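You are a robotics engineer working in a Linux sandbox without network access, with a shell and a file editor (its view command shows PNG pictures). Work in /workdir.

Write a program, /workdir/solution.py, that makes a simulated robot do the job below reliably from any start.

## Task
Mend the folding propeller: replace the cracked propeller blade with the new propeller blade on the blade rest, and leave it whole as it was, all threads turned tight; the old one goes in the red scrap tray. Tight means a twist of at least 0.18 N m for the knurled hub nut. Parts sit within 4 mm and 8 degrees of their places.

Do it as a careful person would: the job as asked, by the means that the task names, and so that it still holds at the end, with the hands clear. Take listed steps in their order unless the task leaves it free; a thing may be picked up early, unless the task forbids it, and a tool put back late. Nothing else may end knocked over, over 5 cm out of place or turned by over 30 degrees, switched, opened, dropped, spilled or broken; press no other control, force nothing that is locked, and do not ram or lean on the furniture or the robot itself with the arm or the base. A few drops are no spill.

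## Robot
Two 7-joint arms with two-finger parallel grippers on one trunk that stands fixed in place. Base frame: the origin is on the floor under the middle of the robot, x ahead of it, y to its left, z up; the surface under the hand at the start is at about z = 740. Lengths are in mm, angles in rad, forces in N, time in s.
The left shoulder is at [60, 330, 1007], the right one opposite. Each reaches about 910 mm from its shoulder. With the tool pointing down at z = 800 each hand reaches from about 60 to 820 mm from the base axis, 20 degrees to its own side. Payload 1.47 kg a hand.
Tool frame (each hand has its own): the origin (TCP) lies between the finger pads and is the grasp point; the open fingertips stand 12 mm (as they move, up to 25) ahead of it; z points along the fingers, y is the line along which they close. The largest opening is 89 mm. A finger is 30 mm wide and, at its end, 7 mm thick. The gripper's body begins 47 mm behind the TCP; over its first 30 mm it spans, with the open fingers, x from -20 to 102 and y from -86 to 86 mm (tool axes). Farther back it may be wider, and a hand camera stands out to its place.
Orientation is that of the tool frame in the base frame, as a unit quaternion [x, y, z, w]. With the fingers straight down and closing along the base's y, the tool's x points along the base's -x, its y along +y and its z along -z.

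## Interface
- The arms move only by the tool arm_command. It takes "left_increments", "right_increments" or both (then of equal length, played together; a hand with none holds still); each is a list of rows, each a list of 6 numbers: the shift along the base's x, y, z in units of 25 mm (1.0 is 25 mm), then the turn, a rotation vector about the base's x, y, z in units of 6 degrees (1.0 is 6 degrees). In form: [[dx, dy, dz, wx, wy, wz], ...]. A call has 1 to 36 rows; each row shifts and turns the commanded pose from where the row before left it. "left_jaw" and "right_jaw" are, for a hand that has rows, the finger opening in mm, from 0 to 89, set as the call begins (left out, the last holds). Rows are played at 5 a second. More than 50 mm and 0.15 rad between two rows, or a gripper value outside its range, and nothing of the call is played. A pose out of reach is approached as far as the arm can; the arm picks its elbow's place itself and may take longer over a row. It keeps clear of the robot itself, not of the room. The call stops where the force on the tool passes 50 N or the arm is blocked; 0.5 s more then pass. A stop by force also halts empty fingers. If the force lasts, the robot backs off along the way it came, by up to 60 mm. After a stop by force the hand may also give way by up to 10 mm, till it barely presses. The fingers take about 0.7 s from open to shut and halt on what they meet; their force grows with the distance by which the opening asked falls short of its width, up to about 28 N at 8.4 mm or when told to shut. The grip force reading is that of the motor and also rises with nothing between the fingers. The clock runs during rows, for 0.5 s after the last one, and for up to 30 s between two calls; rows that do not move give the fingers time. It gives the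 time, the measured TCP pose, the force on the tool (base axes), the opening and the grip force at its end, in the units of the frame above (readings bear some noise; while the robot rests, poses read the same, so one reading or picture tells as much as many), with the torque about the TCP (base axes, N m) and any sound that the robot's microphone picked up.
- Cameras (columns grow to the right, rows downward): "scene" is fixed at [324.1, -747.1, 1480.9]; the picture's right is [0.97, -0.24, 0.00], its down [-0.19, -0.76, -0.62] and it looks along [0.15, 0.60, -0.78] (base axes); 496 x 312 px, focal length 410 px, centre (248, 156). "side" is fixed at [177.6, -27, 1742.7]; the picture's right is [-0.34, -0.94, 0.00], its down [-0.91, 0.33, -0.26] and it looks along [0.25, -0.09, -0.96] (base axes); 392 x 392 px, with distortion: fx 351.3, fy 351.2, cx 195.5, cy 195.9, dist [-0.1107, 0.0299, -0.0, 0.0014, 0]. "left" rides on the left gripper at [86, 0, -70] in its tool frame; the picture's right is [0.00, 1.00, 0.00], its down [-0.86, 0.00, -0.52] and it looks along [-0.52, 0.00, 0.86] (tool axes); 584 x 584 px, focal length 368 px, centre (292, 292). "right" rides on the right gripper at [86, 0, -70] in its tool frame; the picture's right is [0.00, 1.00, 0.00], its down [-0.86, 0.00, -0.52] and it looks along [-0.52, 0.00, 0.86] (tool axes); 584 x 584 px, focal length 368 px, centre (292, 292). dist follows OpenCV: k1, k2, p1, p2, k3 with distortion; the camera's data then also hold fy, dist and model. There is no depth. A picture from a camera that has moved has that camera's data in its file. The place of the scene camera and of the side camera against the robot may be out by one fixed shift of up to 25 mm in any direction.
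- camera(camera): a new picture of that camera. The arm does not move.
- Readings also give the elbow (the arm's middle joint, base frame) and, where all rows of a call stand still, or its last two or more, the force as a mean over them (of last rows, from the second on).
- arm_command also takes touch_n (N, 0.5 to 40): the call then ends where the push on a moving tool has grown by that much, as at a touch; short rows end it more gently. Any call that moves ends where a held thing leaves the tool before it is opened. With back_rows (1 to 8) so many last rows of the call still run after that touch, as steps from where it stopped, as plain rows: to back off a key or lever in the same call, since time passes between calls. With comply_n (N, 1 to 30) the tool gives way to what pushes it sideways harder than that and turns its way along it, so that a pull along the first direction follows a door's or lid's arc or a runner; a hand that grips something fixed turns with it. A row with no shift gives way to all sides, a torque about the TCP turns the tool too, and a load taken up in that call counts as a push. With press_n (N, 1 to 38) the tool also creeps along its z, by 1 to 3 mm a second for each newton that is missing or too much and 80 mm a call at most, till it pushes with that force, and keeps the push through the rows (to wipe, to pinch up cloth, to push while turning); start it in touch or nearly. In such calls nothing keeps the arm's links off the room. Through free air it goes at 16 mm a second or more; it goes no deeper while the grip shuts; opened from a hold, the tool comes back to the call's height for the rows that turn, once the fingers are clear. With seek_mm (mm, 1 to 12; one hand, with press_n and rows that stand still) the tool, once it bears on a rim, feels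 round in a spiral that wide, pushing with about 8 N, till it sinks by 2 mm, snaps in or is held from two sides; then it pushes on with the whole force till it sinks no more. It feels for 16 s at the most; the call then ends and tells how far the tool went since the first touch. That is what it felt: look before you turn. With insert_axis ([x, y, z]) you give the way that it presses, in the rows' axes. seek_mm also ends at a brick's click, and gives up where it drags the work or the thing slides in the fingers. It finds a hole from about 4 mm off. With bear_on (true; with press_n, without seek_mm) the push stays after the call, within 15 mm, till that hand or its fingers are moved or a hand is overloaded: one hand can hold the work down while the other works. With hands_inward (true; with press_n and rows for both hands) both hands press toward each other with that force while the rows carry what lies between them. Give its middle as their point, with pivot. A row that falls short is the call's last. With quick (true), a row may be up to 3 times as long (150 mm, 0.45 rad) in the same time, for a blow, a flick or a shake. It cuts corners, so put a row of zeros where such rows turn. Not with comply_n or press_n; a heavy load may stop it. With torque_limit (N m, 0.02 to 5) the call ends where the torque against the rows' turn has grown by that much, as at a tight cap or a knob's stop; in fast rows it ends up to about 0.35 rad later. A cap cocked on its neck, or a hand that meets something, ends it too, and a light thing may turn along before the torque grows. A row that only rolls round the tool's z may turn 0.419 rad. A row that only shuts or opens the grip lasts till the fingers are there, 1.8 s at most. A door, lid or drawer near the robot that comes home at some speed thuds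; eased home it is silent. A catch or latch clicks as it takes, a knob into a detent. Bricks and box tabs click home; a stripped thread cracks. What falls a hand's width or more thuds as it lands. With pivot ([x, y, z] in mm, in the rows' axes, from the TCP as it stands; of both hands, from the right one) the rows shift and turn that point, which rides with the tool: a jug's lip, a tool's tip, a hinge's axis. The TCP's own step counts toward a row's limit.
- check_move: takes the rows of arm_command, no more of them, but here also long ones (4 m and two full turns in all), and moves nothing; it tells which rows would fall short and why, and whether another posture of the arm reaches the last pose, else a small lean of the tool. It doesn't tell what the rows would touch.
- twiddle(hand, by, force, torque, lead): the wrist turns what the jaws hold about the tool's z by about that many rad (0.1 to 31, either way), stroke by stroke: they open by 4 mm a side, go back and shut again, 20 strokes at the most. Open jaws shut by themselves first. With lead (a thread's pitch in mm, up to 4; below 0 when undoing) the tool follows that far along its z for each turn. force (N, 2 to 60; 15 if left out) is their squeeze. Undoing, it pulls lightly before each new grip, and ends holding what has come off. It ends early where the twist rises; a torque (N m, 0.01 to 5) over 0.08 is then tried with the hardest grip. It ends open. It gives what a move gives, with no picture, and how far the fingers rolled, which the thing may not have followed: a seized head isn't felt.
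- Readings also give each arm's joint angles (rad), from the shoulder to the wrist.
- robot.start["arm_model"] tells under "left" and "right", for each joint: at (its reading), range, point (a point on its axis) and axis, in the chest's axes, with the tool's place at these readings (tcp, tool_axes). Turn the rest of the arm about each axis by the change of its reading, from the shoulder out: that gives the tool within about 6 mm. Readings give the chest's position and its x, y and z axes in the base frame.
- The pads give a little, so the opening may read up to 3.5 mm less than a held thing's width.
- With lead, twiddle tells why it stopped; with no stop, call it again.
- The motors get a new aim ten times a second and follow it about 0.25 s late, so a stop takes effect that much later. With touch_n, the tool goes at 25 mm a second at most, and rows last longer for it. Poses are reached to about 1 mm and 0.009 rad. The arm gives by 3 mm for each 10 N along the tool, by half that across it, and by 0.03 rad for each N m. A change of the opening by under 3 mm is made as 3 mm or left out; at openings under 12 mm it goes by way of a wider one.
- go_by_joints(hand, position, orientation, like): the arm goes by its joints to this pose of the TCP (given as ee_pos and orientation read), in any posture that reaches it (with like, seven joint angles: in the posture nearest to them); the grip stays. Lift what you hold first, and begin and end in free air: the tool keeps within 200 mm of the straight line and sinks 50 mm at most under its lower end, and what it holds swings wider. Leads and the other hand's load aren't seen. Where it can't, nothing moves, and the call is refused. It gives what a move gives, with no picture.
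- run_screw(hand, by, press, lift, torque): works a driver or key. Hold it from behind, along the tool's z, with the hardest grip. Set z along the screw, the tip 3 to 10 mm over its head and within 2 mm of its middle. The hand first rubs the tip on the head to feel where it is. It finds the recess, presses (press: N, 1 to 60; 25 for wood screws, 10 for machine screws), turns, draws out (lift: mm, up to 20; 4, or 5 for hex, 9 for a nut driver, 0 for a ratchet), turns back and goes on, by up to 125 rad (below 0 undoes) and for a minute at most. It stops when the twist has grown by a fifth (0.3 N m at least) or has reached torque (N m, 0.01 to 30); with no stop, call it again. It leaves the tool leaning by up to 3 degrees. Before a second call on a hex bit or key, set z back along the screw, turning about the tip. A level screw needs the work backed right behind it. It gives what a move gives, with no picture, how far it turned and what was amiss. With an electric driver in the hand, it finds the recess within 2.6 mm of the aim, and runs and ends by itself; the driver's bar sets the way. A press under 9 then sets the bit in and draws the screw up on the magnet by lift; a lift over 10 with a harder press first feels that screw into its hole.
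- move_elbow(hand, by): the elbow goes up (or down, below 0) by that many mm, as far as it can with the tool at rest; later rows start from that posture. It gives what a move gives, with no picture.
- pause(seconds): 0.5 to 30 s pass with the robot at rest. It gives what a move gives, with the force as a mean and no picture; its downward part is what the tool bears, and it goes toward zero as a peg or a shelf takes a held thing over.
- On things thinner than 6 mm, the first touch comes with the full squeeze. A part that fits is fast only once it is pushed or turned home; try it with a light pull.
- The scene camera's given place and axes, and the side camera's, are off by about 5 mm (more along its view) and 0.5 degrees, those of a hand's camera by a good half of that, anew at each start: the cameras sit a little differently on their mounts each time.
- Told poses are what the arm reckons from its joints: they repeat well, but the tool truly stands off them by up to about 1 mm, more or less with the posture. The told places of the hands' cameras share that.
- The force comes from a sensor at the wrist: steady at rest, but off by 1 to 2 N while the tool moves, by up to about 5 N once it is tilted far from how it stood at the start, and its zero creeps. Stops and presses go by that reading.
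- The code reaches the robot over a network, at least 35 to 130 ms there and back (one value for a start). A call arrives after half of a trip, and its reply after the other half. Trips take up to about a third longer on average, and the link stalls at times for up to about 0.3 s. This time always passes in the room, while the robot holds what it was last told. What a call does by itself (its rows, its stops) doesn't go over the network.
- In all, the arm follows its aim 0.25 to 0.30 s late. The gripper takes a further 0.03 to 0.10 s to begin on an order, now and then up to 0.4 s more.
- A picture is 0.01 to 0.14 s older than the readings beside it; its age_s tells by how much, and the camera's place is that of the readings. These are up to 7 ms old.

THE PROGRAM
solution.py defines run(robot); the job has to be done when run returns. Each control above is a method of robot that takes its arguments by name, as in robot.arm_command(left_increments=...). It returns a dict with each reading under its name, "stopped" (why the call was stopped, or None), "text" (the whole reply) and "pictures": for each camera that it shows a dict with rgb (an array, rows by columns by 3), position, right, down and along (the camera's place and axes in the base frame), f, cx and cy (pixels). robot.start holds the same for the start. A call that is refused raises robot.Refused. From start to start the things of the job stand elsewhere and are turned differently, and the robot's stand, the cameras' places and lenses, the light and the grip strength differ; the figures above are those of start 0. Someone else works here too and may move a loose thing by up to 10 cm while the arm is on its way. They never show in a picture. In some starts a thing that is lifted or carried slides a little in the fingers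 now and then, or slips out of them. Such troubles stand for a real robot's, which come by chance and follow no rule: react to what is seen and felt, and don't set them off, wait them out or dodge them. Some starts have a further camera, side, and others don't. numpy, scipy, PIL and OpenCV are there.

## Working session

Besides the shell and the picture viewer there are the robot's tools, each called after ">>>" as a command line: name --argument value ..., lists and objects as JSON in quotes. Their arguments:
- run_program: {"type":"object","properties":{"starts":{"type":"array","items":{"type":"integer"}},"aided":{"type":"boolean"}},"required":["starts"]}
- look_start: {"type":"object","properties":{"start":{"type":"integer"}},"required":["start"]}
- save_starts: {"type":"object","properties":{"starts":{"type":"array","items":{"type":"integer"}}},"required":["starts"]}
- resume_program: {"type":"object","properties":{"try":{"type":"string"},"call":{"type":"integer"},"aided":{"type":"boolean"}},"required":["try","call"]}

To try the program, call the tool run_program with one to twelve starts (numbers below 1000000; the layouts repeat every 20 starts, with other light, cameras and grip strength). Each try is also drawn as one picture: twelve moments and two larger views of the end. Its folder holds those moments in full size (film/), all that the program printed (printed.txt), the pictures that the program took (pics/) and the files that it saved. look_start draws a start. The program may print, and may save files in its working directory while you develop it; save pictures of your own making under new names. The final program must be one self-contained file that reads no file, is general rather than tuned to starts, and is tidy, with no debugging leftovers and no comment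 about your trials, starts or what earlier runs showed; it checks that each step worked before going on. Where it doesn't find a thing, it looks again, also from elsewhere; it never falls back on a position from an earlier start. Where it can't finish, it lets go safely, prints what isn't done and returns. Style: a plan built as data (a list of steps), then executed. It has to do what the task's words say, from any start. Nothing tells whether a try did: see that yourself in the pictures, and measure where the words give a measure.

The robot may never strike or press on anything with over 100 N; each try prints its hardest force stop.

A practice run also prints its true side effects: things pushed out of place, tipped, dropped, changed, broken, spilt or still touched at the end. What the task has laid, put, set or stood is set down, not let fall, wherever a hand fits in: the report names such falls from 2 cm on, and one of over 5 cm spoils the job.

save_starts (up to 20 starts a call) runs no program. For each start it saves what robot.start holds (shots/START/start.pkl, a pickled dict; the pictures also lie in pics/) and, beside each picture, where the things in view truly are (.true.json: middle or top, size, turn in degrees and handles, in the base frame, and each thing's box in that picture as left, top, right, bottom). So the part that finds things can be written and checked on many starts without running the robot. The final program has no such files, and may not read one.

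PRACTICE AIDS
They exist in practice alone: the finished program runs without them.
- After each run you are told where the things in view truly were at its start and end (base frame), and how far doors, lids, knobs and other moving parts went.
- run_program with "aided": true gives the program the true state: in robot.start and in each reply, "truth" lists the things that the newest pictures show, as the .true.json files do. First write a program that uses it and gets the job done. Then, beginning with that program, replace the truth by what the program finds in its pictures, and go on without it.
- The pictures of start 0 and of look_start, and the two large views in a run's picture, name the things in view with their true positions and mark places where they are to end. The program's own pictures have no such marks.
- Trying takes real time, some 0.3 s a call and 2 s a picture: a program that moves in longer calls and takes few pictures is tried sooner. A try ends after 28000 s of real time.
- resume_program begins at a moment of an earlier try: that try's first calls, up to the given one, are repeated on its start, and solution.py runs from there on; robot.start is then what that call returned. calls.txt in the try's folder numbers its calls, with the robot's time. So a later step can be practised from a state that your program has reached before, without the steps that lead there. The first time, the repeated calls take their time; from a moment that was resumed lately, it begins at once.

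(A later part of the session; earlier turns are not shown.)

```bash
cd /workdir && sed -n '421,$p' dev/ctl.py; cat dev/hook.py
```

```text
    def measure_grip(self, part, view):
        """See how the part sits in the fingers. It may have slid, and a blade may have sagged."""
        fits = []
        for sag in (0, 12, 24, 36, 48) if part.shape is BLADE else (0,):
            guess = view.hand @ part.grip @ pose(pitch=sag)
            fits.append(fit(part.shape, [view], guess, np.r_[3, 1, 3, part.swaying], 3, 0.45))
            if fits[-1][1] > 0.7:
                break
        X, score = max(fits, key=lambda f: f[1])
        if score < 0.5:
            raise Trouble(f'the {part.name} is not to be made out in the fingers')
        part.grip = inverse(view.hand) @ X

    def obstacles(self, but):
        """Points on top of all things whose places are known, but for one part."""
        tops = [part.tops() for part in self.parts if part is not but and part.place is not None]
        return np.concatenate(tops + [apply(self.stand, STAND_TOPS), apply(self.tray, TRAY_RIM)])

    # Where a part has got to

    def on_hub(self, place):
        return apart(place, self.stand) < 50 and place[2, 3] > TABLE + 50

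    def on_axis(self, part, place):
        """Whether a part at this place sits upright on its own shaft or pin."""
        return self.on_hub(place) and apart(place, self.stand @ part.seat) < 3 and tilt_of(place) < 12

    def is_on(self, part):
        low = part.place[2, 3] < TABLE + part.seat[2, 3] + part.home
        snapped = self.arm.sounds.rfind('snap') > self.arm.sounds.rfind('pop')
        return self.on_axis(part, part.place) and low and (snapped or part is not self.cap)

    def is_off(self, part):
        return part.place[2, 3] < TABLE + 4 and tilt_of(part.place) < 8

    def is_in_tray(self, part):
        x, y, z = apply(inverse(self.tray) @ part.place, flat(part.shape.plan, 0)).T
        return np.abs(x).max() < 118 and np.abs(y).max() < 48 and z.mean() < 20

    # Handling parts

    def reach_for(self, part):
        """Bring the open fingers down round the part."""
        grip = self.plan_grip(part, part.place)
        part.tried.append(part.hold)
        self.arm.travel(raised(grip, HOVER), part.opening)
        if self.arm.feel(grip[2, 3], touch=8):
            if self.arm.aim[2, 3] > grip[2, 3] + 9:
                raise Trouble(f'the fingers met something over the {part.name}')
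            self.arm.move(raised(self.arm.aim, 1.5))

    def let_go(self, part):
        self.arm.held = None
        self.arm.set_opening(part.opening)

    def take(self, part):
        """Grip the part, lift it, and see how it sits in the fingers."""
        arm = self.arm
        self.reach_for(part)
        relative = inverse(arm.hand) @ part.place
        yaw, pitch, roll = Rotation.from_matrix(relative[:3, :3]).as_euler('ZYX', degrees=True)
        on_edge = abs(roll) > 45
        part.grip = pose(relative[0, 3], 0, relative[2, 3], *((0, 0) if part.is_round else (yaw, pitch)), 90 * on_edge)
        if part is self.nut and self.is_on(part):
            self.unscrew()
        else:
            arm.set_opening(0)
        if not (1 if part.hold.spare or on_edge else part.hold.width - 9) < arm.opening < part.hold.width + 5:
            self.let_go(part)
            raise Trouble(f'the fingers did not close on the {part.name}')
        arm.held = part
        if arm.feel(arm.aim[2, 3] + part.entry + 4, touch=30 if part is self.cap else 15, step=3):
            self.let_go(part)
            raise Trouble(f'the {part.name} is stuck')
        part.tried.clear()
        arm.rise(arm.carrying_height)
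        if not (part.hold.spare or on_edge):
            self.measure_grip(part, arm.look())

    def unscrew(self):
        """Get the nut off its thread and into the fingers. High up, it may be lying loose already."""
        arm, nut = self.arm, self.nut
        if nut.place[2, 3] > TABLE + nut.seat[2, 3] + 4:
            arm.set_opening(0)
            if not arm.feel(arm.aim[2, 3] + 6, touch=5, step=2):
                return
        self.spin_nut(lambda stopped: arm.opening < nut.hold.width + 4, by=-25, lead=-1.0, force=20, torque=0.6)

    def spin_nut(self, finished, **how):
        """Turn the nut with the fingers, kept upright on the shaft, until finished says so."""
        arm, lowest = self.arm, self.stand @ raised(self.nut.seat, self.nut.hold.depth)
        for _ in range(6):
            if finished(arm.twiddle(**how)):
                return
            self.let_go(self.nut)
            arm.move(pose(*lowest[:2, 3], max(arm.aim[2, 3], lowest[2, 3]), yaw_of(arm.aim)))
        raise Trouble('the hub nut turns without getting anywhere')

    def lay(self, part, H, floor):
        """Lower the held part under the hand's pose H till it rests on the floor, and let go of it."""
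        arm = self.arm
        arm.travel(at_height(H, floor + part.hang + 20))
        arm.feel(floor + fingertips(part.hold.width) - 8, touch=3, step=2)
        if arm.hand[2, 3] > floor + part.hang + 11:
            raise Trouble(f'something lies where the {part.name} was to go')
        part.place = at_height(levelled(arm.hand @ part.grip), floor)
        self.let_go(part)

    def set_aside(self, part):
        """Lay the held part on bare table, near by and with room for the hand."""
        spots, boxes = self.table.grid[::3, ::3].reshape(-1, 3), part.held_boxes()
        low, high = np.concatenate([outline(box) for box in boxes[2:]]), outline(BODY)
        options = []
        for turn in range(-150, 181, 30):
            H = pose(yaw=yaw_of(self.stand) + turn)
            swing = abs(self.arm.turn_to(pose(*self.arm.aim[:3, 3]) @ H))
            room, headroom = (self.table.clearance(spots[:, None] + apply(H, p)).min(1) for p in (low, high))
            merit = (5 * np.minimum(room, 40) + 8 * np.minimum(headroom, 12)
                     - 0.2 * np.linalg.norm(spots[:, :2] - self.arm.aim[:2, 3], axis=1) - 0.1 * swing)
            options += [(merit[k], *spots[k], yaw_of(H)) for k in np.flatnonzero(room > 12)]
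        obstacles = np.vstack([self.obstacles(part)] + self.used_spots)
        for _, *spot in sorted(options, reverse=True):
            H = raised(pose(*spot), fingertips(part.hold.width))
            if workable(H) and gap(H, boxes, obstacles) > 24:
                self.used_spots.append([*spot[:2], TABLE + 30])
                return self.lay(part, H, TABLE)
        raise Trouble(f'there is no room on the table for the {part.name}')

    def tray_spot(self, part):
        """The hand's pose in the tray at which it and the held blade have most room."""
        places = [self.tray @ pose(0, y, TRAY_FLOOR, way + yaw) @ pose(x) for way in (0, 180)
                  for yaw in (-8, -4, 0, 4, 8) for x in (-88, -78, -68) for y in range(-16, 17, 4)]
        rim, obstacles, boxes = apply(self.tray, TRAY_RIM), self.obstacles(part), part.held_boxes()

        def merit(H):
            return (3 * min(gap(H, boxes, rim), 4) + min(gap(H, boxes, obstacles), 12)
                    - 0.02 * abs(self.arm.turn_to(H)) + 100 * workable(H))

        return max((place @ inverse(levelled(part.grip)) for place in places), key=merit)

    def scrap(self, part):
        """Lay the held blade in the tray."""
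        view = self.arm.look_from(at_height(self.tray_spot(part), CARRY))
        tray, score = fit(TRAY, [view], self.tray, [2, 2, 0, 0, 0, 1], rounds=0, needed=0.3)
        self.tray = tray if score > SEEN else self.locate('scrap tray', TRAY, yaw_of(tray))
        self.measure_grip(part, view)
        self.lay(part, self.tray_spot(part), TABLE + TRAY_FLOOR)

    def seat_for(self, part):
        """The held part's seat, turned so that the hand can get there."""
        if not part.sits_well:
            raise Trouble(f'the {part.name} has slid in the fingers')
        for turn in (0,) if part.shape is BLADE else (0, 180):
            seat = self.stand @ part.seat @ pose(yaw=turn)
            if workable(part.hand_for(seat)):
                return seat
        raise Trouble(f'the {part.name} cannot be put on the way it is held')

    def put_on(self, part):
        """Lower the held part gently on to its seat, trying all round it until it goes on."""
        arm = self.arm
        for poke in POKES:
            view = arm.look_from(at_height(part.hand_for(self.seat_for(part)), OVER_HUB))
            self.measure_grip(part, view)
            self.check_stand(view)
            target = part.hand_for(self.seat_for(part) @ poke)
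            z = target[2, 3]
            arm.travel(at_height(target, OVER_HUB))
            if not arm.feel(z + part.entry + 4, touch=8):
                arm.feel(z - 4, part.touch, step=1.5)
            if arm.hand[2, 3] < z + part.home:
                part.place = self.stand @ part.seat
                for push in (18, 30) if part is self.cap else ():
                    if not self.is_on(part):
                        arm.feel(z - 10, push, step=1)
                return self.let_go(part)
        raise Trouble(f'the {part.name} does not go on')

    # The steps

    def get_ready(self):
        left = self.arm.pose_of('left')
        if self.arm.play(rows_between(left, LEFT_HAND_ASIDE, 35), side='left'):
            raise Trouble('the left arm did not get out of the way')
        self.arm.swing_to(OVERVIEWS[1], ELBOW_UP)

    def measure_stand(self):
        """Find the stand, then measure its place together with the camera's, and see which blade is cracked."""
        arm = self.arm
        arm.mount = np.zeros(6)
        self.overviews = [arm.look_from(vantage) for vantage in OVERVIEWS]
        guess = self.locate('motor stand', WHOLE_STAND, -90, self.overviews)
        views = [arm.look_from(within_reach(guess @ vantage)) for vantage in STAND_VIEWS]
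        far = [view for view in views if view.hand[2, 3] > 960]
        delta = np.zeros(12)
        for some, reach in ((far, 16), (views, 10), (views + self.overviews, 4)):
            delta = adjust(WHOLE_STAND, some, guess, [5, 5, 0, 0, 0, 3, 3, 3, 3, 0.25, 0.25, 0.25], delta, reach)
        stand, arm.mount = moved(guess, delta[:6]), delta[6:]
        views, self.overviews = ([view.remounted(arm.mount) for view in some] for some in (views, self.overviews))
        if np.mean([support(WHOLE_STAND, stand, view) for view in views]) < 0.55:
            raise Trouble('the views of the stand do not agree')
        sides = [stand, stand @ pose(yaw=180)]
        red = [np.mean([view.share('red', apply(X @ self.old.seat, BAND)) for view in views]) for X in sides]
        if abs(red[0] - red[1]) < 0.2:
            raise Trouble('it is not clear which blade is cracked')
        self.stand = sides[np.argmax(red)]
        for part in self.parts:
            part.place = None if part is self.new else self.stand @ part.seat

    def survey(self):
        """Map the bare table, and find the tray and the new blade."""
        self.table = TableMap(self.overviews)
        self.tray = self.locate('scrap tray', TRAY, -90, self.overviews[::-1])
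        leads = (lead for view in self.overviews for lead in self.sightings(self.new, [view]))
        self.new.place = next(leads, None)
        self.find(self.new)

    def bring(self, part, deliver, arrived):
        """Take the part from wherever it is and deliver it, until it is seen to have arrived."""
        self.find(part)
        for _ in range(4):
            if arrived(part):
                return
            self.take(part)
            (deliver if part.sits_well else self.set_aside)(part)
            self.find(part)
        if not arrived(part):
            raise Trouble(f'the {part.name} does not stay where it is put')

    def fold(self, part, angle):
        """Turn a blade on its pin till it stands at this angle from straight out."""
        for _ in range(4):
            self.bring(part, self.put_on, self.is_on)
            goal = self.stand @ part.seat @ pose(yaw=angle)
            error = wrap(yaw_of(part.place) - yaw_of(goal))
            if abs(error) < 3.5:
                return
            self.reach_for(part)
            self.arm.set_opening(0)
            try:
                self.arm.move(self.arm.aim @ pose(yaw=-error))
            finally:
                part.place = levelled(part.place) @ pose(yaw=yaw_of(self.arm.hand) - part.hold.turn - yaw_of(part.place))
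                self.let_go(part)
            part.tried.clear()
        raise Trouble(f'the {part.name} does not stay as it is turned')

    def clear_tray(self):
        """Fold the other blade aside if it hangs where the hand has to go down into the tray."""
        H = self.tray_spot(self.old)
        if gap(H, self.old.held_boxes(), self.other.tops()) < 4:
            self.fold(self.other, -35 * np.sign(offset(self.stand @ self.other.seat, H)[1]))

    def tighten(self, nut):
        self.bring(nut, self.put_on, self.is_on)
        self.reach_for(nut)
        self.spin_nut(lambda stopped: 'rose to the torque' in stopped, by=25, lead=1.0, force=15, torque=0.3)
        self.let_go(nut)
        nut.place = self.stand @ nut.seat
        self.find(nut)
        if np.abs(offset(self.stand @ nut.seat, nut.place)[:3]).max() > 2.5:
            raise Trouble('the hub nut is tight, but not down on the clamp')

    def free_hand(self):
        if self.arm.held:
            self.set_aside(self.arm.held)

    def withdraw(self):
        self.free_hand()
        self.arm.rise(CARRY)
        self.arm.move(within_reach(at_height(self.arm.aim, max(self.arm.aim[2, 3], 1000))), opening=89)


# ----------------------------------------------------------------------------------- plan

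Step = namedtuple('Step', 'words action arguments', defaults=[()])
ATTEMPTS = 5


def make_plan(job):
    aside, scrapped, on_hub = (job.set_aside, job.is_off), (job.scrap, job.is_in_tray), (job.put_on, job.is_on)
    return [
        Step('get the arms ready', job.get_ready),
        Step('find the propeller', job.measure_stand),
        Step('look the table over', job.survey),
        Step('pull off the spinner cap', job.bring, (job.cap, *aside)),
        Step('undo the hub nut', job.bring, (job.nut, *aside)),
        Step('lift off the blade clamp', job.bring, (job.clamp, *aside)),
        Step('make room over the scrap tray', job.clear_tray),
        Step('put the cracked blade in the scrap tray', job.bring, (job.old, *scrapped)),
        Step('put the new blade on its pin', job.bring, (job.new, *on_hub)),
        Step('set the new blade straight', job.fold, (job.new, 0)),
        Step('set the other blade straight', job.fold, (job.other, 0)),
        Step('put the blade clamp back', job.bring, (job.clamp, *on_hub)),
        Step('put the hub nut back and tighten it', job.tighten, (job.nut,)),
        Step('snap the spinner cap back on', job.bring, (job.cap, *on_hub)),
        Step('take the hand clear', job.withdraw),
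    ]


def carry_out(job, step):
    """Try a step, each time with an empty hand, until it works. Returns whether it did."""
    for _ in range(ATTEMPTS):
        try:
            job.free_hand()
            step.action(*step.arguments)
            return True
        except Trouble as trouble:
            print(f'While trying to {step.words}: {trouble}.')
    return False


def run(robot):
    job = Job(robot)
    plan = make_plan(job)
    for number, step in enumerate(plan):
        if not carry_out(job, step):
            carry_out(job, plan[-1])
            print('Not done: ' + '; '.join(left.words for left in plan[number:-1] or [step]) + '.')
            return
    print('The propeller is mended, and the cracked blade is in the scrap tray.')


# ---- development logging
import pickle as _pk, sys as _sys, time as _time, builtins as _b, traceback as _tb
_LOG = open('log.txt', 'w'); np.set_printoptions(precision=2, suppress=True, linewidth=200)
def _log(*a): _LOG.write(' '.join(str(x) for x in a) + '\n'); _LOG.flush()
def print(*a): _log('PRINT', *a); _b.print(*a)
def _e6(X): return np.r_[X[:3, 3], Rotation.from_matrix(X[:3, :3]).as_euler('ZYX', degrees=True)[::-1]].round(1)
_N = {id(v): k for k, v in list(globals().items()) if isinstance(v, Shape)}
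_S = dict(n=0, pic=0, truth=None)
_call = Arm.call
def _c(self, control, **a):
    _S['n'] += 1; self.reading['stopped'] = None
    try: return _call(self, control, **a)
    finally:
        r = self.reading; f = _sys._getframe(1); names = []
        while f and f.f_code.co_name != 'carry_out':
            if not f.f_code.co_name.startswith('_') and f.f_code.co_name != 'play': names.append(f.f_code.co_name)
            f = f.f_back
        known = ('t:', 'left_', 'right_', 'chest', 'left joints', 'right joints', 'stops so', 'stopped', 'truth')
        extra = ' | '.join(l for l in r['text'].split('\n') if l and not l.startswith(known))[:300] if control != 'camera' else ''
        _log(f"{_S['n']:3d} {'<'.join(names[:4]):44s} t={r['t']:.0f} {_e6(self.hand)} F={r['right_contact_force']} w={r['right_width']} j7={np.degrees(r['right_joint angles'][6]):.0f}", (r.get('stopped') or '')[:130], extra)
Arm.call = _c
_look = Arm.look
def _l(self):
    v = _look(self); _S['pic'] += 1; v.n = _S['pic']; p = dict(self.reading['pictures']['right'])
    p.update(truth=self.reading.get('truth'), right_pos=self.reading['right_ee_pos'], right_quat=self.reading['right_orientation'], right_width=self.opening, mount=self.mount, tint=self.tint)
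    _S['truth'] = p['truth']
    _pk.dump(p, open(f'v_{v.n:03d}.pkl', 'wb')); _log('    PIC', v.n); return v
Arm.look = _l
_fit = fit
def fit(shape, views, guess, spread, rounds=1, needed=0.6):
    X, s = _fit(shape, views, guess, spread, rounds, needed); who = _sys._getframe(1); nm = who.f_code.co_name
    _log(f'    FIT {_N[id(shape)]} {nm} pic{views[0].n} s={s:.2f} col={colour_share(shape, X, views[0]):.2f} X={_e6(X)} d={offset(guess, X).round(1)}'); return X, s
_mg = Job.measure_grip
def _m(self, part, view): _mg(self, part, view); _log('    GRIP', part.name, _e6(part.grip))
Job.measure_grip = _m
_co = carry_out
def carry_out(job, step):
    t = _time.process_time(); _log('==', step.words); ok = _co(job, step)
    _log('== done', ok, f'cpu {_time.process_time() - t:.1f}', *(('mount', job.arm.mount, 'stand', _e6(job.stand)) if 'find the prop' in step.words and ok else ())); return ok
_run = run
def run(robot):
    try: _run(robot)
    except Exception: _log(_tb.format_exc()); raise
```

>>> run_program --starts '[66,67,68,69,70,71,72,73,74,75,76,77]'

```text
start 66: the program ran to its end; ended at 710 s after 213 calls; force stops 0; side effects: none; picture: runs/020_start66/film.png
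truly, at the start (base frame, mm): motor stand middle [598.0, -174.0, 795.0], turned -103.0 degrees; propeller blade middle [348.0, -337.0, 744.0], turned -120.0 degrees; propeller blade middle [622.0, -70.0, 804.0], turned 77.0 degrees; blade clamp middle [598.0, -174.0, 817.0], turned -103.0 degrees; spinner cap middle [598.0, -174.0, 842.0], turned -103.0 degrees; cracked propeller blade middle [574.0, -277.0, 804.0], turned -103.0 degrees; red scrap tray top [388.0, 74.0, 744.0], turned -90.0 degrees; red scrap tray middle [388.0, 74.0, 755.0], turned -90.0 degrees; blade rest middle [400.0, -463.0, 751.0], turned -115.0 degrees; chequered cloth middle [838.0, 169.0, 768.0], its own corners [[725.0, 227.0, 747.0], [740.0, 149.0, 743.0], [901.0, 46.0, 749.0], [991.0, 163.0, 756.0]], 20% lying open
truly, at the end (base frame, mm): motor stand middle [598.0, -174.0, 795.0], turned -103.0 degrees; propeller blade middle [574.0, -277.0, 804.0], turned -103.0 degrees; propeller blade middle [623.0, -71.0, 804.0], turned 76.0 degrees; blade clamp middle [598.0, -174.0, 817.0], turned -104.0 degrees; spinner cap middle [598.0, -174.0, 842.0], turned -103.0 degrees; cracked propeller blade middle [389.0, 72.0, 748.0], turned -89.0 degrees; red scrap tray top [388.0, 74.0, 744.0], turned -90.0 degrees; leaflet middle [817.0, -291.0, 873.0], turned -96.0 degrees; red scrap tray middle [388.0, 74.0, 755.0], turned -90.0 degrees; blade rest middle [400.0, -463.0, 751.0], turned -115.0 degrees
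The propeller is mended, and the cracked blade is in the scrap tray.

start 67: the program ran to its end; ended at 730 s after 220 calls; force stops 0; side effects: none; picture: runs/020_start67/film.png
truly, at the start (base frame, mm): motor stand middle [384.0, -132.0, 795.0], turned -103.0 degrees; propeller blade middle [407.0, -381.0, 753.0], turned -92.0 degrees; propeller blade middle [408.0, -29.0, 804.0], turned 77.0 degrees; blade clamp middle [384.0, -132.0, 817.0], turned -103.0 degrees; spinner cap middle [384.0, -132.0, 842.0], turned -103.0 degrees; cracked propeller blade middle [359.0, -236.0, 804.0], turned -103.0 degrees; red scrap tray top [392.0, 135.0, 744.0], turned -70.0 degrees; red scrap tray middle [392.0, 135.0, 755.0], turned -70.0 degrees; blade rest middle [406.0, -386.0, 751.0], turned -92.0 degrees
truly, at the end (base frame, mm): motor stand middle [383.0, -133.0, 795.0], turned -103.0 degrees; propeller blade middle [359.0, -236.0, 804.0], turned -104.0 degrees; propeller blade middle [408.0, -29.0, 804.0], turned 77.0 degrees; blade clamp middle [384.0, -132.0, 817.0], turned -104.0 degrees; spinner cap middle [383.0, -133.0, 842.0], turned -103.0 degrees; cracked propeller blade middle [379.0, 140.0, 748.0], turned -74.0 degrees; red scrap tray top [392.0, 135.0, 744.0], turned -70.0 degrees; blade rest middle [406.0, -386.0, 751.0], turned -92.0 degrees; red scrap tray middle [392.0, 135.0, 755.0], turned -70.0 degrees
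The propeller is mended, and the cracked blade is in the scrap tray.

start 68: the program ran to its end; ended at 484 s after 145 calls; force stops 0; side effects: none; picture: runs/020_start68/film.png
truly, at the start (base frame, mm): motor stand middle [431.0, -351.0, 795.0], turned -44.0 degrees; propeller blade middle [288.0, -494.0, 753.0], turned -90.0 degrees; propeller blade middle [354.0, -277.0, 804.0], turned 136.0 degrees; blade clamp middle [431.0, -351.0, 817.0], turned -44.0 degrees; spinner cap middle [431.0, -351.0, 842.0], turned -44.0 degrees; cracked propeller blade middle [508.0, -425.0, 804.0], turned -44.0 degrees; red scrap tray top [298.0, 36.0, 744.0], turned -84.0 degrees; blade rest middle [287.0, -500.0, 751.0], turned -90.0 degrees; red scrap tray middle [298.0, 36.0, 755.0], turned -84.0 degrees
truly, at the end (base frame, mm): motor stand middle [431.0, -351.0, 795.0], turned -44.0 degrees; propeller blade middle [279.0, -493.0, 753.0], turned -90.0 degrees; propeller blade middle [354.0, -278.0, 800.0], turned 137.0 degrees; blade clamp middle [567.0, -108.0, 747.0], turned -44.0 degrees; knurled hub nut middle [508.0, -180.0, 747.0], turned -47.0 degrees; spinner cap middle [556.0, -228.0, 763.0], turned -44.0 degrees; cracked propeller blade middle [299.0, 35.0, 748.0], turned -84.0 degrees; red scrap tray top [298.0, 36.0, 744.0], turned -84.0 degrees; blade rest middle [279.0, -498.0, 751.0], turned -90.0 degrees
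While trying to put the new blade on its pin: the fingers did not close on the new blade.
While trying to put the new blade on its pin: the fingers met something over the new blade.
While trying to put the new blade on its pin: the fingers met something over the new blade.
While trying to put the new blade on its pin: the fingers met something over the new blade.
While trying to put the new blade on its pin: the fingers met something over the new blade.
Not done: put the new blade on its pin; set the new blade straight; set the other blade straight; put the blade clamp back; put the hub nut back and tighten it; snap the spinner cap back on.

start 69: the program ran to its end; ended at 822 s after 264 calls; force stops 0; side effects: none; picture: runs/020_start69/film.png
truly, at the start (base frame, mm): motor stand middle [484.0, -220.0, 795.0], turned -91.0 degrees; propeller blade middle [346.0, -145.0, 749.0], turned 116.0 degrees; propeller blade middle [486.0, -114.0, 804.0], turned 89.0 degrees; blade clamp middle [484.0, -220.0, 817.0], turned -91.0 degrees; spinner cap middle [484.0, -220.0, 842.0], turned -91.0 degrees; cracked propeller blade middle [482.0, -327.0, 804.0], turned -91.0 degrees; red scrap tray top [321.0, 256.0, 744.0], turned -79.0 degrees; leaflet middle [717.0, -40.0, 873.0], turned -91.0 degrees; blade rest middle [333.0, -271.0, 751.0], turned -95.0 degrees; red scrap tray middle [321.0, 256.0, 755.0], turned -79.0 degrees
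truly, at the end (base frame, mm): motor stand middle [484.0, -220.0, 795.0], turned -91.0 degrees; propeller blade middle [482.0, -327.0, 804.0], turned -91.0 degrees; propeller blade middle [486.0, -114.0, 804.0], turned 89.0 degrees; blade clamp middle [483.0, -221.0, 817.0], turned -91.0 degrees; spinner cap middle [484.0, -220.0, 842.0], turned -91.0 degrees; cracked propeller blade middle [319.0, 267.0, 748.0], turned 101.0 degrees; red scrap tray top [321.0, 256.0, 744.0], turned -79.0 degrees; blade rest middle [337.0, -269.0, 751.0], turned -94.0 degrees; leaflet middle [717.0, -40.0, 873.0], turned -91.0 degrees
While trying to put the new blade on its pin: the new blade slipped out of the fingers.
The propeller is mended, and the cracked blade is in the scrap tray.

start 70: the program ran to its end; ended at 741 s after 221 calls; force stops 0; side effects: none; picture: runs/020_start70/film.png
truly, at the start (base frame, mm): motor stand middle [463.0, -144.0, 795.0], turned -105.0 degrees; propeller blade middle [286.0, -312.0, 753.0], turned -118.0 degrees; propeller blade middle [490.0, -41.0, 804.0], turned 75.0 degrees; blade clamp middle [463.0, -144.0, 817.0], turned -105.0 degrees; spinner cap middle [463.0, -144.0, 842.0], turned -105.0 degrees; cracked propeller blade middle [436.0, -247.0, 804.0], turned -105.0 degrees; red scrap tray top [289.0, 285.0, 744.0], turned -99.0 degrees; blade rest middle [283.0, -316.0, 751.0], turned -119.0 degrees; red scrap tray middle [289.0, 285.0, 755.0], turned -99.0 degrees; leaflet middle [739.0, -127.0, 873.0], turned -105.0 degrees
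truly, at the end (base frame, mm): motor stand middle [463.0, -144.0, 795.0], turned -105.0 degrees; propeller blade middle [437.0, -247.0, 804.0], turned -104.0 degrees; propeller blade middle [491.0, -42.0, 804.0], turned 74.0 degrees; blade clamp middle [463.0, -144.0, 817.0], turned -104.0 degrees; spinner cap middle [463.0, -144.0, 842.0], turned -104.0 degrees; cracked propeller blade middle [287.0, 297.0, 748.0], turned 85.0 degrees; red scrap tray top [289.0, 285.0, 744.0], turned -99.0 degrees; leaflet middle [739.0, -127.0, 873.0], turned -105.0 degrees; blade rest middle [283.0, -316.0, 751.0], turned -119.0 degrees
The propeller is mended, and the cracked blade is in the scrap tray.

start 71: the program ran to its end; ended at 800 s after 246 calls; force stops 0; side effects: none; picture: runs/020_start71/film.png
truly, at the start (base frame, mm): motor stand middle [450.0, -56.0, 795.0], turned -38.0 degrees; propeller blade middle [311.0, -319.0, 753.0], turned -94.0 degrees; propeller blade middle [366.0, 9.0, 804.0], turned 142.0 degrees; blade clamp middle [450.0, -56.0, 817.0], turned -38.0 degrees; spinner cap middle [450.0, -56.0, 842.0], turned -38.0 degrees; cracked propeller blade middle [534.0, -121.0, 804.0], turned -38.0 degrees; red scrap tray top [338.0, 233.0, 744.0], turned -101.0 degrees; blade rest middle [311.0, -324.0, 751.0], turned -95.0 degrees; red scrap tray middle [338.0, 233.0, 755.0], turned -101.0 degrees; leaflet middle [808.0, -79.0, 873.0], turned -93.0 degrees
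truly, at the end (base frame, mm): motor stand middle [450.0, -56.0, 795.0], turned -38.0 degrees; propeller blade middle [534.0, -120.0, 804.0], turned -37.0 degrees; propeller blade middle [366.0, 9.0, 804.0], turned 142.0 degrees; blade clamp middle [450.0, -56.0, 817.0], turned -38.0 degrees; spinner cap middle [450.0, -56.0, 842.0], turned -38.0 degrees; cracked propeller blade middle [326.0, 228.0, 748.0], turned 83.0 degrees; red scrap tray top [338.0, 233.0, 744.0], turned -101.0 degrees; leaflet middle [808.0, -79.0, 873.0], turned -93.0 degrees; blade rest middle [311.0, -324.0, 751.0], turned -95.0 degrees; red scrap tray middle [338.0, 233.0, 755.0], turned -101.0 degrees
While trying to put the blade clamp back: the blade clamp slipped out of the fingers.
The propeller is mended, and the cracked blade is in the scrap tray.

start 72: the program ran to its end; ended at 738 s after 220 calls; force stops 0; side effects: none; picture: runs/020_start72/film.png
truly, at the start (base frame, mm): motor stand middle [510.0, -262.0, 795.0], turned -81.0 degrees; propeller blade middle [371.0, -368.0, 753.0], turned -97.0 degrees; propeller blade middle [494.0, -157.0, 804.0], turned 99.0 degrees; blade clamp middle [510.0, -262.0, 817.0], turned -81.0 degrees; spinner cap middle [510.0, -262.0, 842.0], turned -81.0 degrees; cracked propeller blade middle [525.0, -367.0, 804.0], turned -81.0 degrees; red scrap tray top [332.0, 150.0, 744.0], turned -101.0 degrees; blade rest middle [370.0, -373.0, 751.0], turned -98.0 degrees; red scrap tray middle [332.0, 150.0, 755.0], turned -101.0 degrees; leaflet middle [752.0, -235.0, 873.0], turned -90.0 degrees; orange t-shirt middle [754.0, -608.0, 786.0], its own corners (two of the hem, then the upper outer ends)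 [[852.0, -651.0, 742.0], [820.0, -633.0, 741.0], [851.0, -569.0, 770.0], [850.0, -583.0, 744.0]], the middle of its top edge [695.0, -587.0, 819.0], 12% lying open
truly, at the end (base frame, mm): motor stand middle [510.0, -262.0, 795.0], turned -81.0 degrees; propeller blade middle [526.0, -367.0, 804.0], turned -81.0 degrees; propeller blade middle [494.0, -157.0, 804.0], turned 98.0 degrees; blade clamp middle [510.0, -262.0, 817.0], turned -82.0 degrees; spinner cap middle [510.0, -262.0, 842.0], turned -81.0 degrees; cracked propeller blade middle [333.0, 150.0, 748.0], turned -101.0 degrees; red scrap tray top [332.0, 150.0, 744.0], turned -101.0 degrees; leaflet middle [752.0, -235.0, 873.0], turned -90.0 degrees; blade rest middle [370.0, -374.0, 751.0], turned -98.0 degrees
The propeller is mended, and the cracked blade is in the scrap tray.

start 73: the program ran to its end; ended at 896 s after 276 calls; force stops 0; side effects: none; picture: runs/020_start73/film.png
truly, at the start (base frame, mm): motor stand middle [425.0, -21.0, 795.0], turned -92.0 degrees; propeller blade middle [245.0, -335.0, 750.0], turned -121.0 degrees; propeller blade middle [428.0, 86.0, 804.0], turned 88.0 degrees; blade clamp middle [425.0, -21.0, 817.0], turned -92.0 degrees; spinner cap middle [425.0, -21.0, 842.0], turned -92.0 degrees; cracked propeller blade middle [422.0, -127.0, 804.0], turned -92.0 degrees; red scrap tray top [284.0, 134.0, 744.0], turned -87.0 degrees; red scrap tray middle [284.0, 134.0, 755.0], turned -87.0 degrees
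truly, at the end (base frame, mm): motor stand middle [425.0, -21.0, 795.0], turned -92.0 degrees; propeller blade middle [423.0, -127.0, 804.0], turned -91.0 degrees; propeller blade middle [428.0, 85.0, 804.0], turned 89.0 degrees; blade clamp middle [425.0, -21.0, 817.0], turned -92.0 degrees; spinner cap middle [425.0, -21.0, 842.0], turned -92.0 degrees; cracked propeller blade middle [277.0, 126.0, 748.0], turned 97.0 degrees; red scrap tray top [284.0, 134.0, 744.0], turned -87.0 degrees; red scrap tray middle [284.0, 134.0, 755.0], turned -87.0 degrees; leaflet middle [739.0, -193.0, 873.0], turned -85.0 degrees; chequered cloth middle [738.0, 169.0, 768.0], its own corners [[625.0, 227.0, 747.0], [640.0, 149.0, 743.0], [801.0, 46.0, 749.0], [891.0, 163.0, 756.0]], 20% lying open
While trying to put the new blade on its pin: the new blade slipped out of the fingers.
The propeller is mended, and the cracked blade is in the scrap tray.

start 74: the program ran to its end; ended at 761 s after 239 calls; force stops 0; side effects: none; picture: runs/020_start74/film.png
truly, at the start (base frame, mm): motor stand middle [464.0, -1.0, 795.0], turned -71.0 degrees; propeller blade middle [455.0, -322.0, 753.0], turned -70.0 degrees; propeller blade middle [431.0, 100.0, 804.0], turned 108.0 degrees; blade clamp middle [464.0, -1.0, 817.0], turned -71.0 degrees; spinner cap middle [464.0, -1.0, 842.0], turned -71.0 degrees; cracked propeller blade middle [498.0, -102.0, 804.0], turned -72.0 degrees; red scrap tray top [440.0, 228.0, 744.0], turned -90.0 degrees; red scrap tray middle [440.0, 228.0, 755.0], turned -90.0 degrees; blade rest middle [456.0, -327.0, 751.0], turned -70.0 degrees
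truly, at the end (base frame, mm): motor stand middle [464.0, -1.0, 795.0], turned -72.0 degrees; propeller blade middle [498.0, -101.0, 804.0], turned -71.0 degrees; propeller blade middle [431.0, 100.0, 804.0], turned 108.0 degrees; blade clamp middle [465.0, -1.0, 817.0], turned -72.0 degrees; spinner cap middle [464.0, -1.0, 842.0], turned -71.0 degrees; cracked propeller blade middle [434.0, 240.0, 748.0], turned 94.0 degrees; red scrap tray top [440.0, 228.0, 744.0], turned -90.0 degrees; red scrap tray middle [440.0, 228.0, 755.0], turned -90.0 degrees; blade rest middle [456.0, -327.0, 751.0], turned -70.0 degrees
The propeller is mended, and the cracked blade is in the scrap tray.

start 75: the program ran to its end; ended at 780 s after 238 calls; force stops 0; side effects: none; picture: runs/020_start75/film.png
truly, at the start (base frame, mm): motor stand middle [507.0, -107.0, 795.0], turned -83.0 degrees; propeller blade middle [277.0, -327.0, 753.0], turned -74.0 degrees; propeller blade middle [494.0, -1.0, 804.0], turned 96.0 degrees; blade clamp middle [506.0, -107.0, 817.0], turned -83.0 degrees; spinner cap middle [507.0, -107.0, 842.0], turned -83.0 degrees; cracked propeller blade middle [519.0, -213.0, 804.0], turned -84.0 degrees; red scrap tray top [284.0, 202.0, 744.0], turned -74.0 degrees; red scrap tray middle [284.0, 202.0, 755.0], turned -74.0 degrees; blade rest middle [278.0, -333.0, 751.0], turned -75.0 degrees; leaflet middle [734.0, -148.0, 873.0], turned -77.0 degrees; chequered cloth middle [738.0, 269.0, 768.0], its own corners [[625.0, 327.0, 747.0], [640.0, 249.0, 743.0], [801.0, 146.0, 749.0], [891.0, 263.0, 756.0]], 20% lying open
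truly, at the end (base frame, mm): motor stand middle [506.0, -107.0, 795.0], turned -84.0 degrees; propeller blade middle [518.0, -213.0, 804.0], turned -84.0 degrees; propeller blade middle [494.0, -2.0, 804.0], turned 97.0 degrees; blade clamp middle [507.0, -107.0, 817.0], turned -84.0 degrees; spinner cap middle [506.0, -107.0, 842.0], turned -83.0 degrees; cracked propeller blade middle [286.0, 196.0, 748.0], turned -75.0 degrees; red scrap tray top [284.0, 202.0, 744.0], turned -74.0 degrees; leaflet middle [734.0, -148.0, 873.0], turned -77.0 degrees; blade rest middle [278.0, -333.0, 751.0], turned -74.0 degrees
While trying to put the hub nut back and tighten it: the hub nut slipped out of the fingers.
The propeller is mended, and the cracked blade is in the scrap tray.

start 76: the program ran to its end; ended at 729 s after 220 calls; force stops 0; side effects: none; picture: runs/020_start76/film.png
truly, at the start (base frame, mm): motor stand middle [301.0, -32.0, 795.0], turned -86.0 degrees; propeller blade middle [305.0, -333.0, 753.0], turned -56.0 degrees; propeller blade middle [293.0, 74.0, 804.0], turned 94.0 degrees; blade clamp middle [301.0, -32.0, 817.0], turned -86.0 degrees; spinner cap middle [301.0, -32.0, 842.0], turned -86.0 degrees; cracked propeller blade middle [309.0, -138.0, 804.0], turned -86.0 degrees; red scrap tray top [272.0, 200.0, 744.0], turned -87.0 degrees; leaflet middle [691.0, -153.0, 873.0], turned -95.0 degrees; blade rest middle [308.0, -338.0, 751.0], turned -56.0 degrees; red scrap tray middle [272.0, 200.0, 755.0], turned -87.0 degrees
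truly, at the end (base frame, mm): motor stand middle [301.0, -32.0, 795.0], turned -86.0 degrees; propeller blade middle [309.0, -138.0, 804.0], turned -85.0 degrees; propeller blade middle [293.0, 74.0, 804.0], turned 94.0 degrees; blade clamp middle [301.0, -32.0, 817.0], turned -86.0 degrees; spinner cap middle [301.0, -32.0, 842.0], turned -86.0 degrees; cracked propeller blade middle [264.0, 207.0, 748.0], turned -95.0 degrees; red scrap tray top [272.0, 200.0, 744.0], turned -87.0 degrees; red scrap tray middle [272.0, 200.0, 755.0], turned -87.0 degrees; blade rest middle [308.0, -338.0, 751.0], turned -56.0 degrees; leaflet middle [691.0, -153.0, 873.0], turned -95.0 degrees
The propeller is mended, and the cracked blade is in the scrap tray.

start 77: the program ran to its end; ended at 56 s after 33 calls; force stops 0; side effects: none; picture: runs/020_start77/film.png
truly, at the start (base frame, mm): motor stand middle [495.0, 53.0, 795.0], turned -90.0 degrees; propeller blade middle [296.0, -372.0, 753.0], turned -63.0 degrees; propeller blade middle [496.0, 159.0, 804.0], turned 90.0 degrees; blade clamp middle [495.0, 53.0, 817.0], turned -90.0 degrees; spinner cap middle [495.0, 53.0, 842.0], turned -90.0 degrees; cracked propeller blade middle [495.0, -54.0, 804.0], turned -90.0 degrees; red scrap tray top [265.0, 173.0, 744.0], turned -86.0 degrees; chequered cloth middle [738.0, 269.0, 768.0], its own corners [[625.0, 327.0, 747.0], [640.0, 249.0, 743.0], [801.0, 145.0, 749.0], [891.0, 263.0, 756.0]], 20% lying open; top plate middle [532.0, 595.0, 764.0], turned -90.0 degrees; leaflet middle [741.0, -102.0, 873.0], turned -79.0 degrees; thumb nut middle [659.0, 575.0, 756.0], turned 90.0 degrees; red scrap tray middle [265.0, 173.0, 755.0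], turned -86.0 degrees; parts board middle [626.0, 655.0, 751.0], turned -90.0 degrees; blade rest middle [299.0, -377.0, 751.0], turned -63.0 degrees; bottom plate middle [540.0, 715.0, 779.0], turned -90.0 degrees
truly, at the end (base frame, mm): motor stand middle [495.0, 53.0, 795.0], turned -90.0 degrees; propeller blade middle [296.0, -372.0, 753.0], turned -63.0 degrees; propeller blade middle [496.0, 159.0, 804.0], turned 90.0 degrees; blade clamp middle [495.0, 53.0, 817.0], turned -90.0 degrees; spinner cap middle [495.0, 53.0, 842.0], turned -90.0 degrees; cracked propeller blade middle [495.0, -54.0, 804.0], turned -90.0 degrees; red scrap tray top [265.0, 173.0, 744.0], turned -86.0 degrees; red scrap tray middle [265.0, 173.0, 755.0], turned -86.0 degrees
While trying to look the table over: the hand did not get where it was sent (it fell short).
While trying to look the table over: the hand did not get where it was sent (it fell short).
While trying to look the table over: the hand did not get where it was sent (it fell short).
While trying to look the table over: the hand did not get where it was sent (it fell short).
While trying to look the table over: the hand did not get where it was sent (it fell short).
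Not done: look the table over; pull off the spinner cap; undo the hub nut; lift off the blade clamp; make room over the scrap tray; put the cracked blade in the scrap tray; put the new blade on its pin; set the new blade straight; set the other blade straight; put the blade clamp back; put the hub nut back and tighten it; snap the spinner cap back on.
```

```bash
cd /workdir && grep -v 'FIT BLADE best\|FIT BLADE <gen' runs/020_start77/log.txt | cut -c1-260 | sed -n 1,90p
```

```text
== get the arms ready
  1 get_ready                                    t=4 [ 450.6 -105.5 1045.1    0.     0.     0. ] F=[0.2, 0.1, 0.0] w=88.7 j7=-150  
  2 swing_to<get_ready                           t=6 [ 429.7 -335.9 1100.6    0.2    0.1  -89.9] F=[-0.1, 0.2, 0.2] w=88.7 j7=-89  
== done True cpu 0.0
== find the propeller
  3 move<travel<look_from<measure_stand          t=8 [ 430.2  -29.9 1098.4   -0.3    0.   -89.8] F=[0.2, 0.0, -0.2] w=88.7 j7=-51  
  4 look<look_from<measure_stand                 t=8 [ 430.2  -29.9 1098.4   -0.3    0.   -89.8] F=[0.2, 0.0, -0.2] w=88.7 j7=-51  
    PIC 1
  5 move<travel<look_from<measure_stand          t=11 [ 429.5 -336.6 1099.7   -0.4    0.1  -90.2] F=[0.2, 0.2, 0.0] w=88.7 j7=-89  
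  6 look<look_from<measure_stand                 t=11 [ 429.5 -336.6 1099.7   -0.4    0.1  -90.2] F=[0.2, 0.2, 0.0] w=88.7 j7=-89  
    PIC 2
  7 move<travel<look_from<measure_stand          t=17 [ 430.    80.5 1099.6    0.1    0.1   90. ] F=[0.1, 0.3, -0.2] w=88.7 j7=144  
  8 look<look_from<measure_stand                 t=17 [ 430.    80.5 1099.6    0.1    0.1   90. ] F=[0.1, 0.3, -0.2] w=88.7 j7=144  
    PIC 3
    FIT WHOLE_STAND spot pic1 s=0.86 col=0.67 X=[494.8  53.4 740.    0.    0.   90. ] d=[-1.   1.7  0.   0.   0.  -0. ]
    FIT WHOLE_STAND spot pic1 s=0.35 col=0.31 X=[494.9  -8.9 740.    0.    0.   89.8] d=[-3.4  1.7  0.   0.   0.  -0.2]
    FIT WHOLE_STAND spot pic1 s=0.35 col=0.37 X=[520.2  28.4 740.    0.    0.   -0. ] d=[-0.4  1.   0.   0.   0.  -0. ]
    FIT WHOLE_STAND spot pic1 s=0.27 col=0.27 X=[460.5  53.7 740.    0.    0.   91.1] d=[ 2.  -3.1  0.   0.   0.  -3.9]
  9 move<travel<look_from<locate                 t=22 [ 494.7   94.4 1040.4   -0.2    0.   -90. ] F=[0.0, 0.0, 0.0] w=88.7 j7=-29  
 10 look<look_from<locate<measure_stand          t=22 [ 494.7   94.4 1040.4   -0.2    0.   -90. ] F=[0.0, 0.0, 0.0] w=88.7 j7=-29  
    PIC 4
    FIT WHOLE_STAND spot pic4 s=0.91 col=0.56 X=[495.4  54.4 740.    0.    0.   89.8] d=[ 0.4  1.   0.   0.   0.  -0.2]
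    FIT WHOLE_STAND spot pic4 s=0.46 col=0.51 X=[495.3  25.3 740.    0.    0.   89.8] d=[10.2  1.1  0.   0.   0.  -0.2]
    FIT WHOLE_STAND spot pic4 s=0.30 col=0.40 X=[495.5 111.2 740.    0.    0.   89.9] d=[ 0.1  0.8  0.   0.   0.  -0.1]
    FIT WHOLE_STAND spot pic4 s=0.28 col=0.34 X=[496.1 153.  740.    0.    0.   89.4] d=[-0.1  0.2  0.   0.   0.  -0.6]
 11 move<travel<look_from<measure_stand          t=28 [ 494.6   55.2 1001.1    0.1    0.1   89.6] F=[0.3, 0.2, 0.1] w=88.7 j7=139  
 12 look<look_from<measure_stand                 t=28 [ 494.6   55.2 1001.1    0.1    0.1   89.6] F=[0.3, 0.2, 0.1] w=88.7 j7=139  
    PIC 5
 13 move<travel<look_from<measure_stand          t=30 [ 494.7   55.2 1001.2    0.1    0.1   89.7] F=[0.3, 0.3, 0.0] w=88.7 j7=139  
 14 feel<travel<look_from<measure_stand          t=33 [494.6  54.5 930.5   0.1   0.1  89.7] F=[0.0, 0.2, 0.3] w=88.7 j7=140  
 15 look<look_from<measure_stand                 t=33 [494.6  54.5 930.5   0.1   0.1  89.7] F=[0.0, 0.2, 0.3] w=88.7 j7=140  
    PIC 6
 16 move<travel<look_from<measure_stand          t=36 [495.   54.9 915.8  -0.1  -0.1 179.9] F=[-0.1, 0.1, 0.0] w=88.7 j7=56  
 17 feel<travel<look_from<measure_stand          t=38 [494.7  55.  911.1  -0.1  -0.1 179.9] F=[0.2, 0.2, 0.1] w=88.7 j7=57  
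 18 look<look_from<measure_stand                 t=38 [494.7  55.  911.1  -0.1  -0.1 179.9] F=[0.2, 0.2, 0.1] w=88.7 j7=57  
    PIC 7
 19 move<rise<travel<look_from                   t=39 [494.5  54.6 916.1  -0.1  -0.1 179.9] F=[0.1, 0.2, 0.1] w=88.7 j7=56  
 20 move<travel<look_from<measure_stand          t=42 [494.5 145.1 990.1  -0.2  -0.  -90.2] F=[0.2, 0.2, 0.1] w=88.7 j7=-26  
 21 look<look_from<measure_stand                 t=42 [494.5 145.1 990.1  -0.2  -0.  -90.2] F=[0.2, 0.2, 0.1] w=88.7 j7=-26  
    PIC 8
 22 move<travel<look_from<measure_stand          t=44 [494.8  24.6 989.7   0.    0.  -90.2] F=[0.3, 0.3, -0.2] w=88.7 j7=-31  
 23 look<look_from<measure_stand                 t=44 [494.8  24.6 989.7   0.    0.  -90.2] F=[0.3, 0.3, -0.2] w=88.7 j7=-31  
    PIC 9
 24 move<travel<look_from<measure_stand          t=45 [494.8  54.4 914.8   0.   -0.2 -90.2] F=[0.3, -0.1, 0.2] w=88.7 j7=-27  
 25 feel<travel<look_from<measure_stand          t=46 [495.1  54.9 905.1   0.    0.  -90.2] F=[0.2, 0.2, 0.3] w=88.7 j7=-26  
 26 look<look_from<measure_stand                 t=46 [495.1  54.9 905.1   0.    0.  -90.2] F=[0.2, 0.2, 0.3] w=88.7 j7=-26  
    PIC 10
== done True cpu 1.5 mount [-0.13  2.64 -0.46  0.12  0.05  0.04] stand [495.4  52.2 740.    0.    0.  -90.2]
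== look the table over
    FIT TRAY spot pic3 s=0.71 col=1.00 X=[266.3 172.  740.    0.    0.   93.9] d=[ 1.3  2.   0.   0.   0.  -1.1]
    FIT TRAY spot pic3 s=0.31 col=0.90 X=[263.2 216.6 740.    0.    0.   94. ] d=[-2.1  1.3  0.   0.   0.  -1. ]
    FIT TRAY spot pic3 s=0.30 col=0.89 X=[269.4 127.8 740.    0.    0.   93.9] d=[ 5.2  2.5  0.   0.   0.  -1.1]
    FIT TRAY spot pic3 s=0.25 col=0.66 X=[258.4 264.8 740.    0.    0.   95. ] d=[-2.4 -1.6  0.   0.   0.  -5. ]
 27 move<rise<travel<look_from                   t=48 [494.9  54.8 915.2   0.2   0.  -90.2] F=[0.3, 0.1, 0.0] w=88.7 j7=-27  
 28 move<travel<look_from<locate                 t=50 [ 288.6  195.  1026.1    0.     0.   -86.8] F=[0.2, 0.2, 0.1] w=88.7 j7=-8  right hand out of reach, approached as far as the arm can: row 9 (row 9: the arm would meet the other arm; short by 34.0 mm and 0.
PRINT While trying to look the table over: the hand did not get where it was sent (it fell short).
    FIT TRAY spot pic3 s=0.71 col=1.00 X=[266.3 172.  740.    0.    0.   93.9] d=[ 1.3  2.   0.   0.   0.  -1.1]
    FIT TRAY spot pic3 s=0.31 col=0.90 X=[263.2 216.6 740.    0.    0.   94. ] d=[-2.1  1.3  0.   0.   0.  -1. ]
    FIT TRAY spot pic3 s=0.30 col=0.89 X=[269.4 127.8 740.    0.    0.   93.9] d=[ 5.2  2.5  0.   0.   0.  -1.1]
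    FIT TRAY spot pic3 s=0.25 col=0.66 X=[258.4 264.8 740.    0.    0.   95. ] d=[-2.4 -1.6  0.   0.   0.  -5. ]
 29 move<travel<look_from<locate                 t=52 [ 288.9  194.7 1026.     0.     0.   -86.8] F=[0.3, 0.1, 0.0] w=88.7 j7=-8  right hand out of reach, approached as far as the arm can: row 1 (row 1: the arm would meet the other arm; short by 33.0 mm and 0.
PRINT While trying to look the table over: the hand did not get where it was sent (it fell short).
    FIT TRAY spot pic3 s=0.71 col=1.00 X=[266.3 172.  740.    0.    0.   93.9] d=[ 1.3  2.   0.   0.   0.  -1.1]
    FIT TRAY spot pic3 s=0.31 col=0.90 X=[263.2 216.6 740.    0.    0.   94. ] d=[-2.1  1.3  0.   0.   0.  -1. ]
    FIT TRAY spot pic3 s=0.30 col=0.89 X=[269.4 127.8 740.    0.    0.   93.9] d=[ 5.2  2.5  0.   0.   0.  -1.1]
    FIT TRAY spot pic3 s=0.25 col=0.66 X=[258.4 264.8 740.    0.    0.   95. ] d=[-2.4 -1.6  0.   0.   0.  -5. ]
 30 move<travel<look_from<locate                 t=53 [ 289.   194.7 1026.     0.     0.   -86.8] F=[0.3, 0.2, 0.0] w=88.7 j7=-8  right hand out of reach, approached as far as the arm can: row 1 (row 1: the arm would meet the other arm; short by 34.0 mm and 0.
PRINT While trying to look the table over: the hand did not get where it was sent (it fell short).
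    FIT TRAY spot pic3 s=0.71 col=1.00 X=[266.3 172.  740.    0.    0.   93.9] d=[ 1.3  2.   0.   0.   0.  -1.1]
    FIT TRAY spot pic3 s=0.31 col=0.90 X=[263.2 216.6 740.    0.    0.   94. ] d=[-2.1  1.3  0.   0.   0.  -1. ]
    FIT TRAY spot pic3 s=0.30 col=0.89 X=[269.4 127.8 740.    0.    0.   93.9] d=[ 5.2  2.5  0.   0.   0.  -1.1]
    FIT TRAY spot pic3 s=0.25 col=0.66 X=[258.4 264.8 740.    0.    0.   95. ] d=[-2.4 -1.6  0.   0.   0.  -5. ]
 31 move<travel<look_from<locate                 t=54 [ 289.   194.8 1026.     0.     0.   -86.8] F=[0.3, 0.2, 0.0] w=88.7 j7=-8  right hand out of reach, approached as far as the arm can: row 1 (row 1: the arm would meet the other arm; short by 34.0 mm and 0.
PRINT While trying to look the table over: the hand did not get where it was sent (it fell short).
    FIT TRAY spot pic3 s=0.71 col=1.00 X=[266.3 172.  740.    0.    0.   93.9] d=[ 1.3  2.   0.   0.   0.  -1.1]
    FIT TRAY spot pic3 s=0.31 col=0.90 X=[263.2 216.6 740.    0.    0.   94. ] d=[-2.1  1.3  0.   0.   0.  -1. ]
    FIT TRAY spot pic3 s=0.30 col=0.89 X=[269.4 127.8 740.    0.    0.   93.9] d=[ 5.2  2.5  0.   0.   0.  -1.1]
    FIT TRAY spot pic3 s=0.25 col=0.66 X=[258.4 264.8 740.    0.    0.   95. ] d=[-2.4 -1.6  0.   0.   0.  -5. ]
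 32 move<travel<look_from<locate                 t=55 [ 289.   194.8 1026.     0.     0.   -86.8] F=[0.4, 0.1, 0.0] w=88.7 j7=-8  right hand out of reach, approached as far as the arm can: row 1 (row 1: the arm would meet the other arm; short by 34.0 mm and 0.
PRINT While trying to look the table over: the hand did not get where it was sent (it fell short).
== done False cpu 2.1
== take the hand clear
 33 move<withdraw                                t=56 [ 289.   194.8 1026.     0.     0.   -86.8] F=[0.3, 0.1, 0.1] w=88.7 j7=-8  
== done True cpu 0.0
PRINT Not done: look the table over; pull off the spinner cap; undo the hub nut; lift off the blade clamp; make room over the scrap tray; put the cracked blade in the scrap tray; put the new blade on its pin; set the new blade straight; set the other blade str
```

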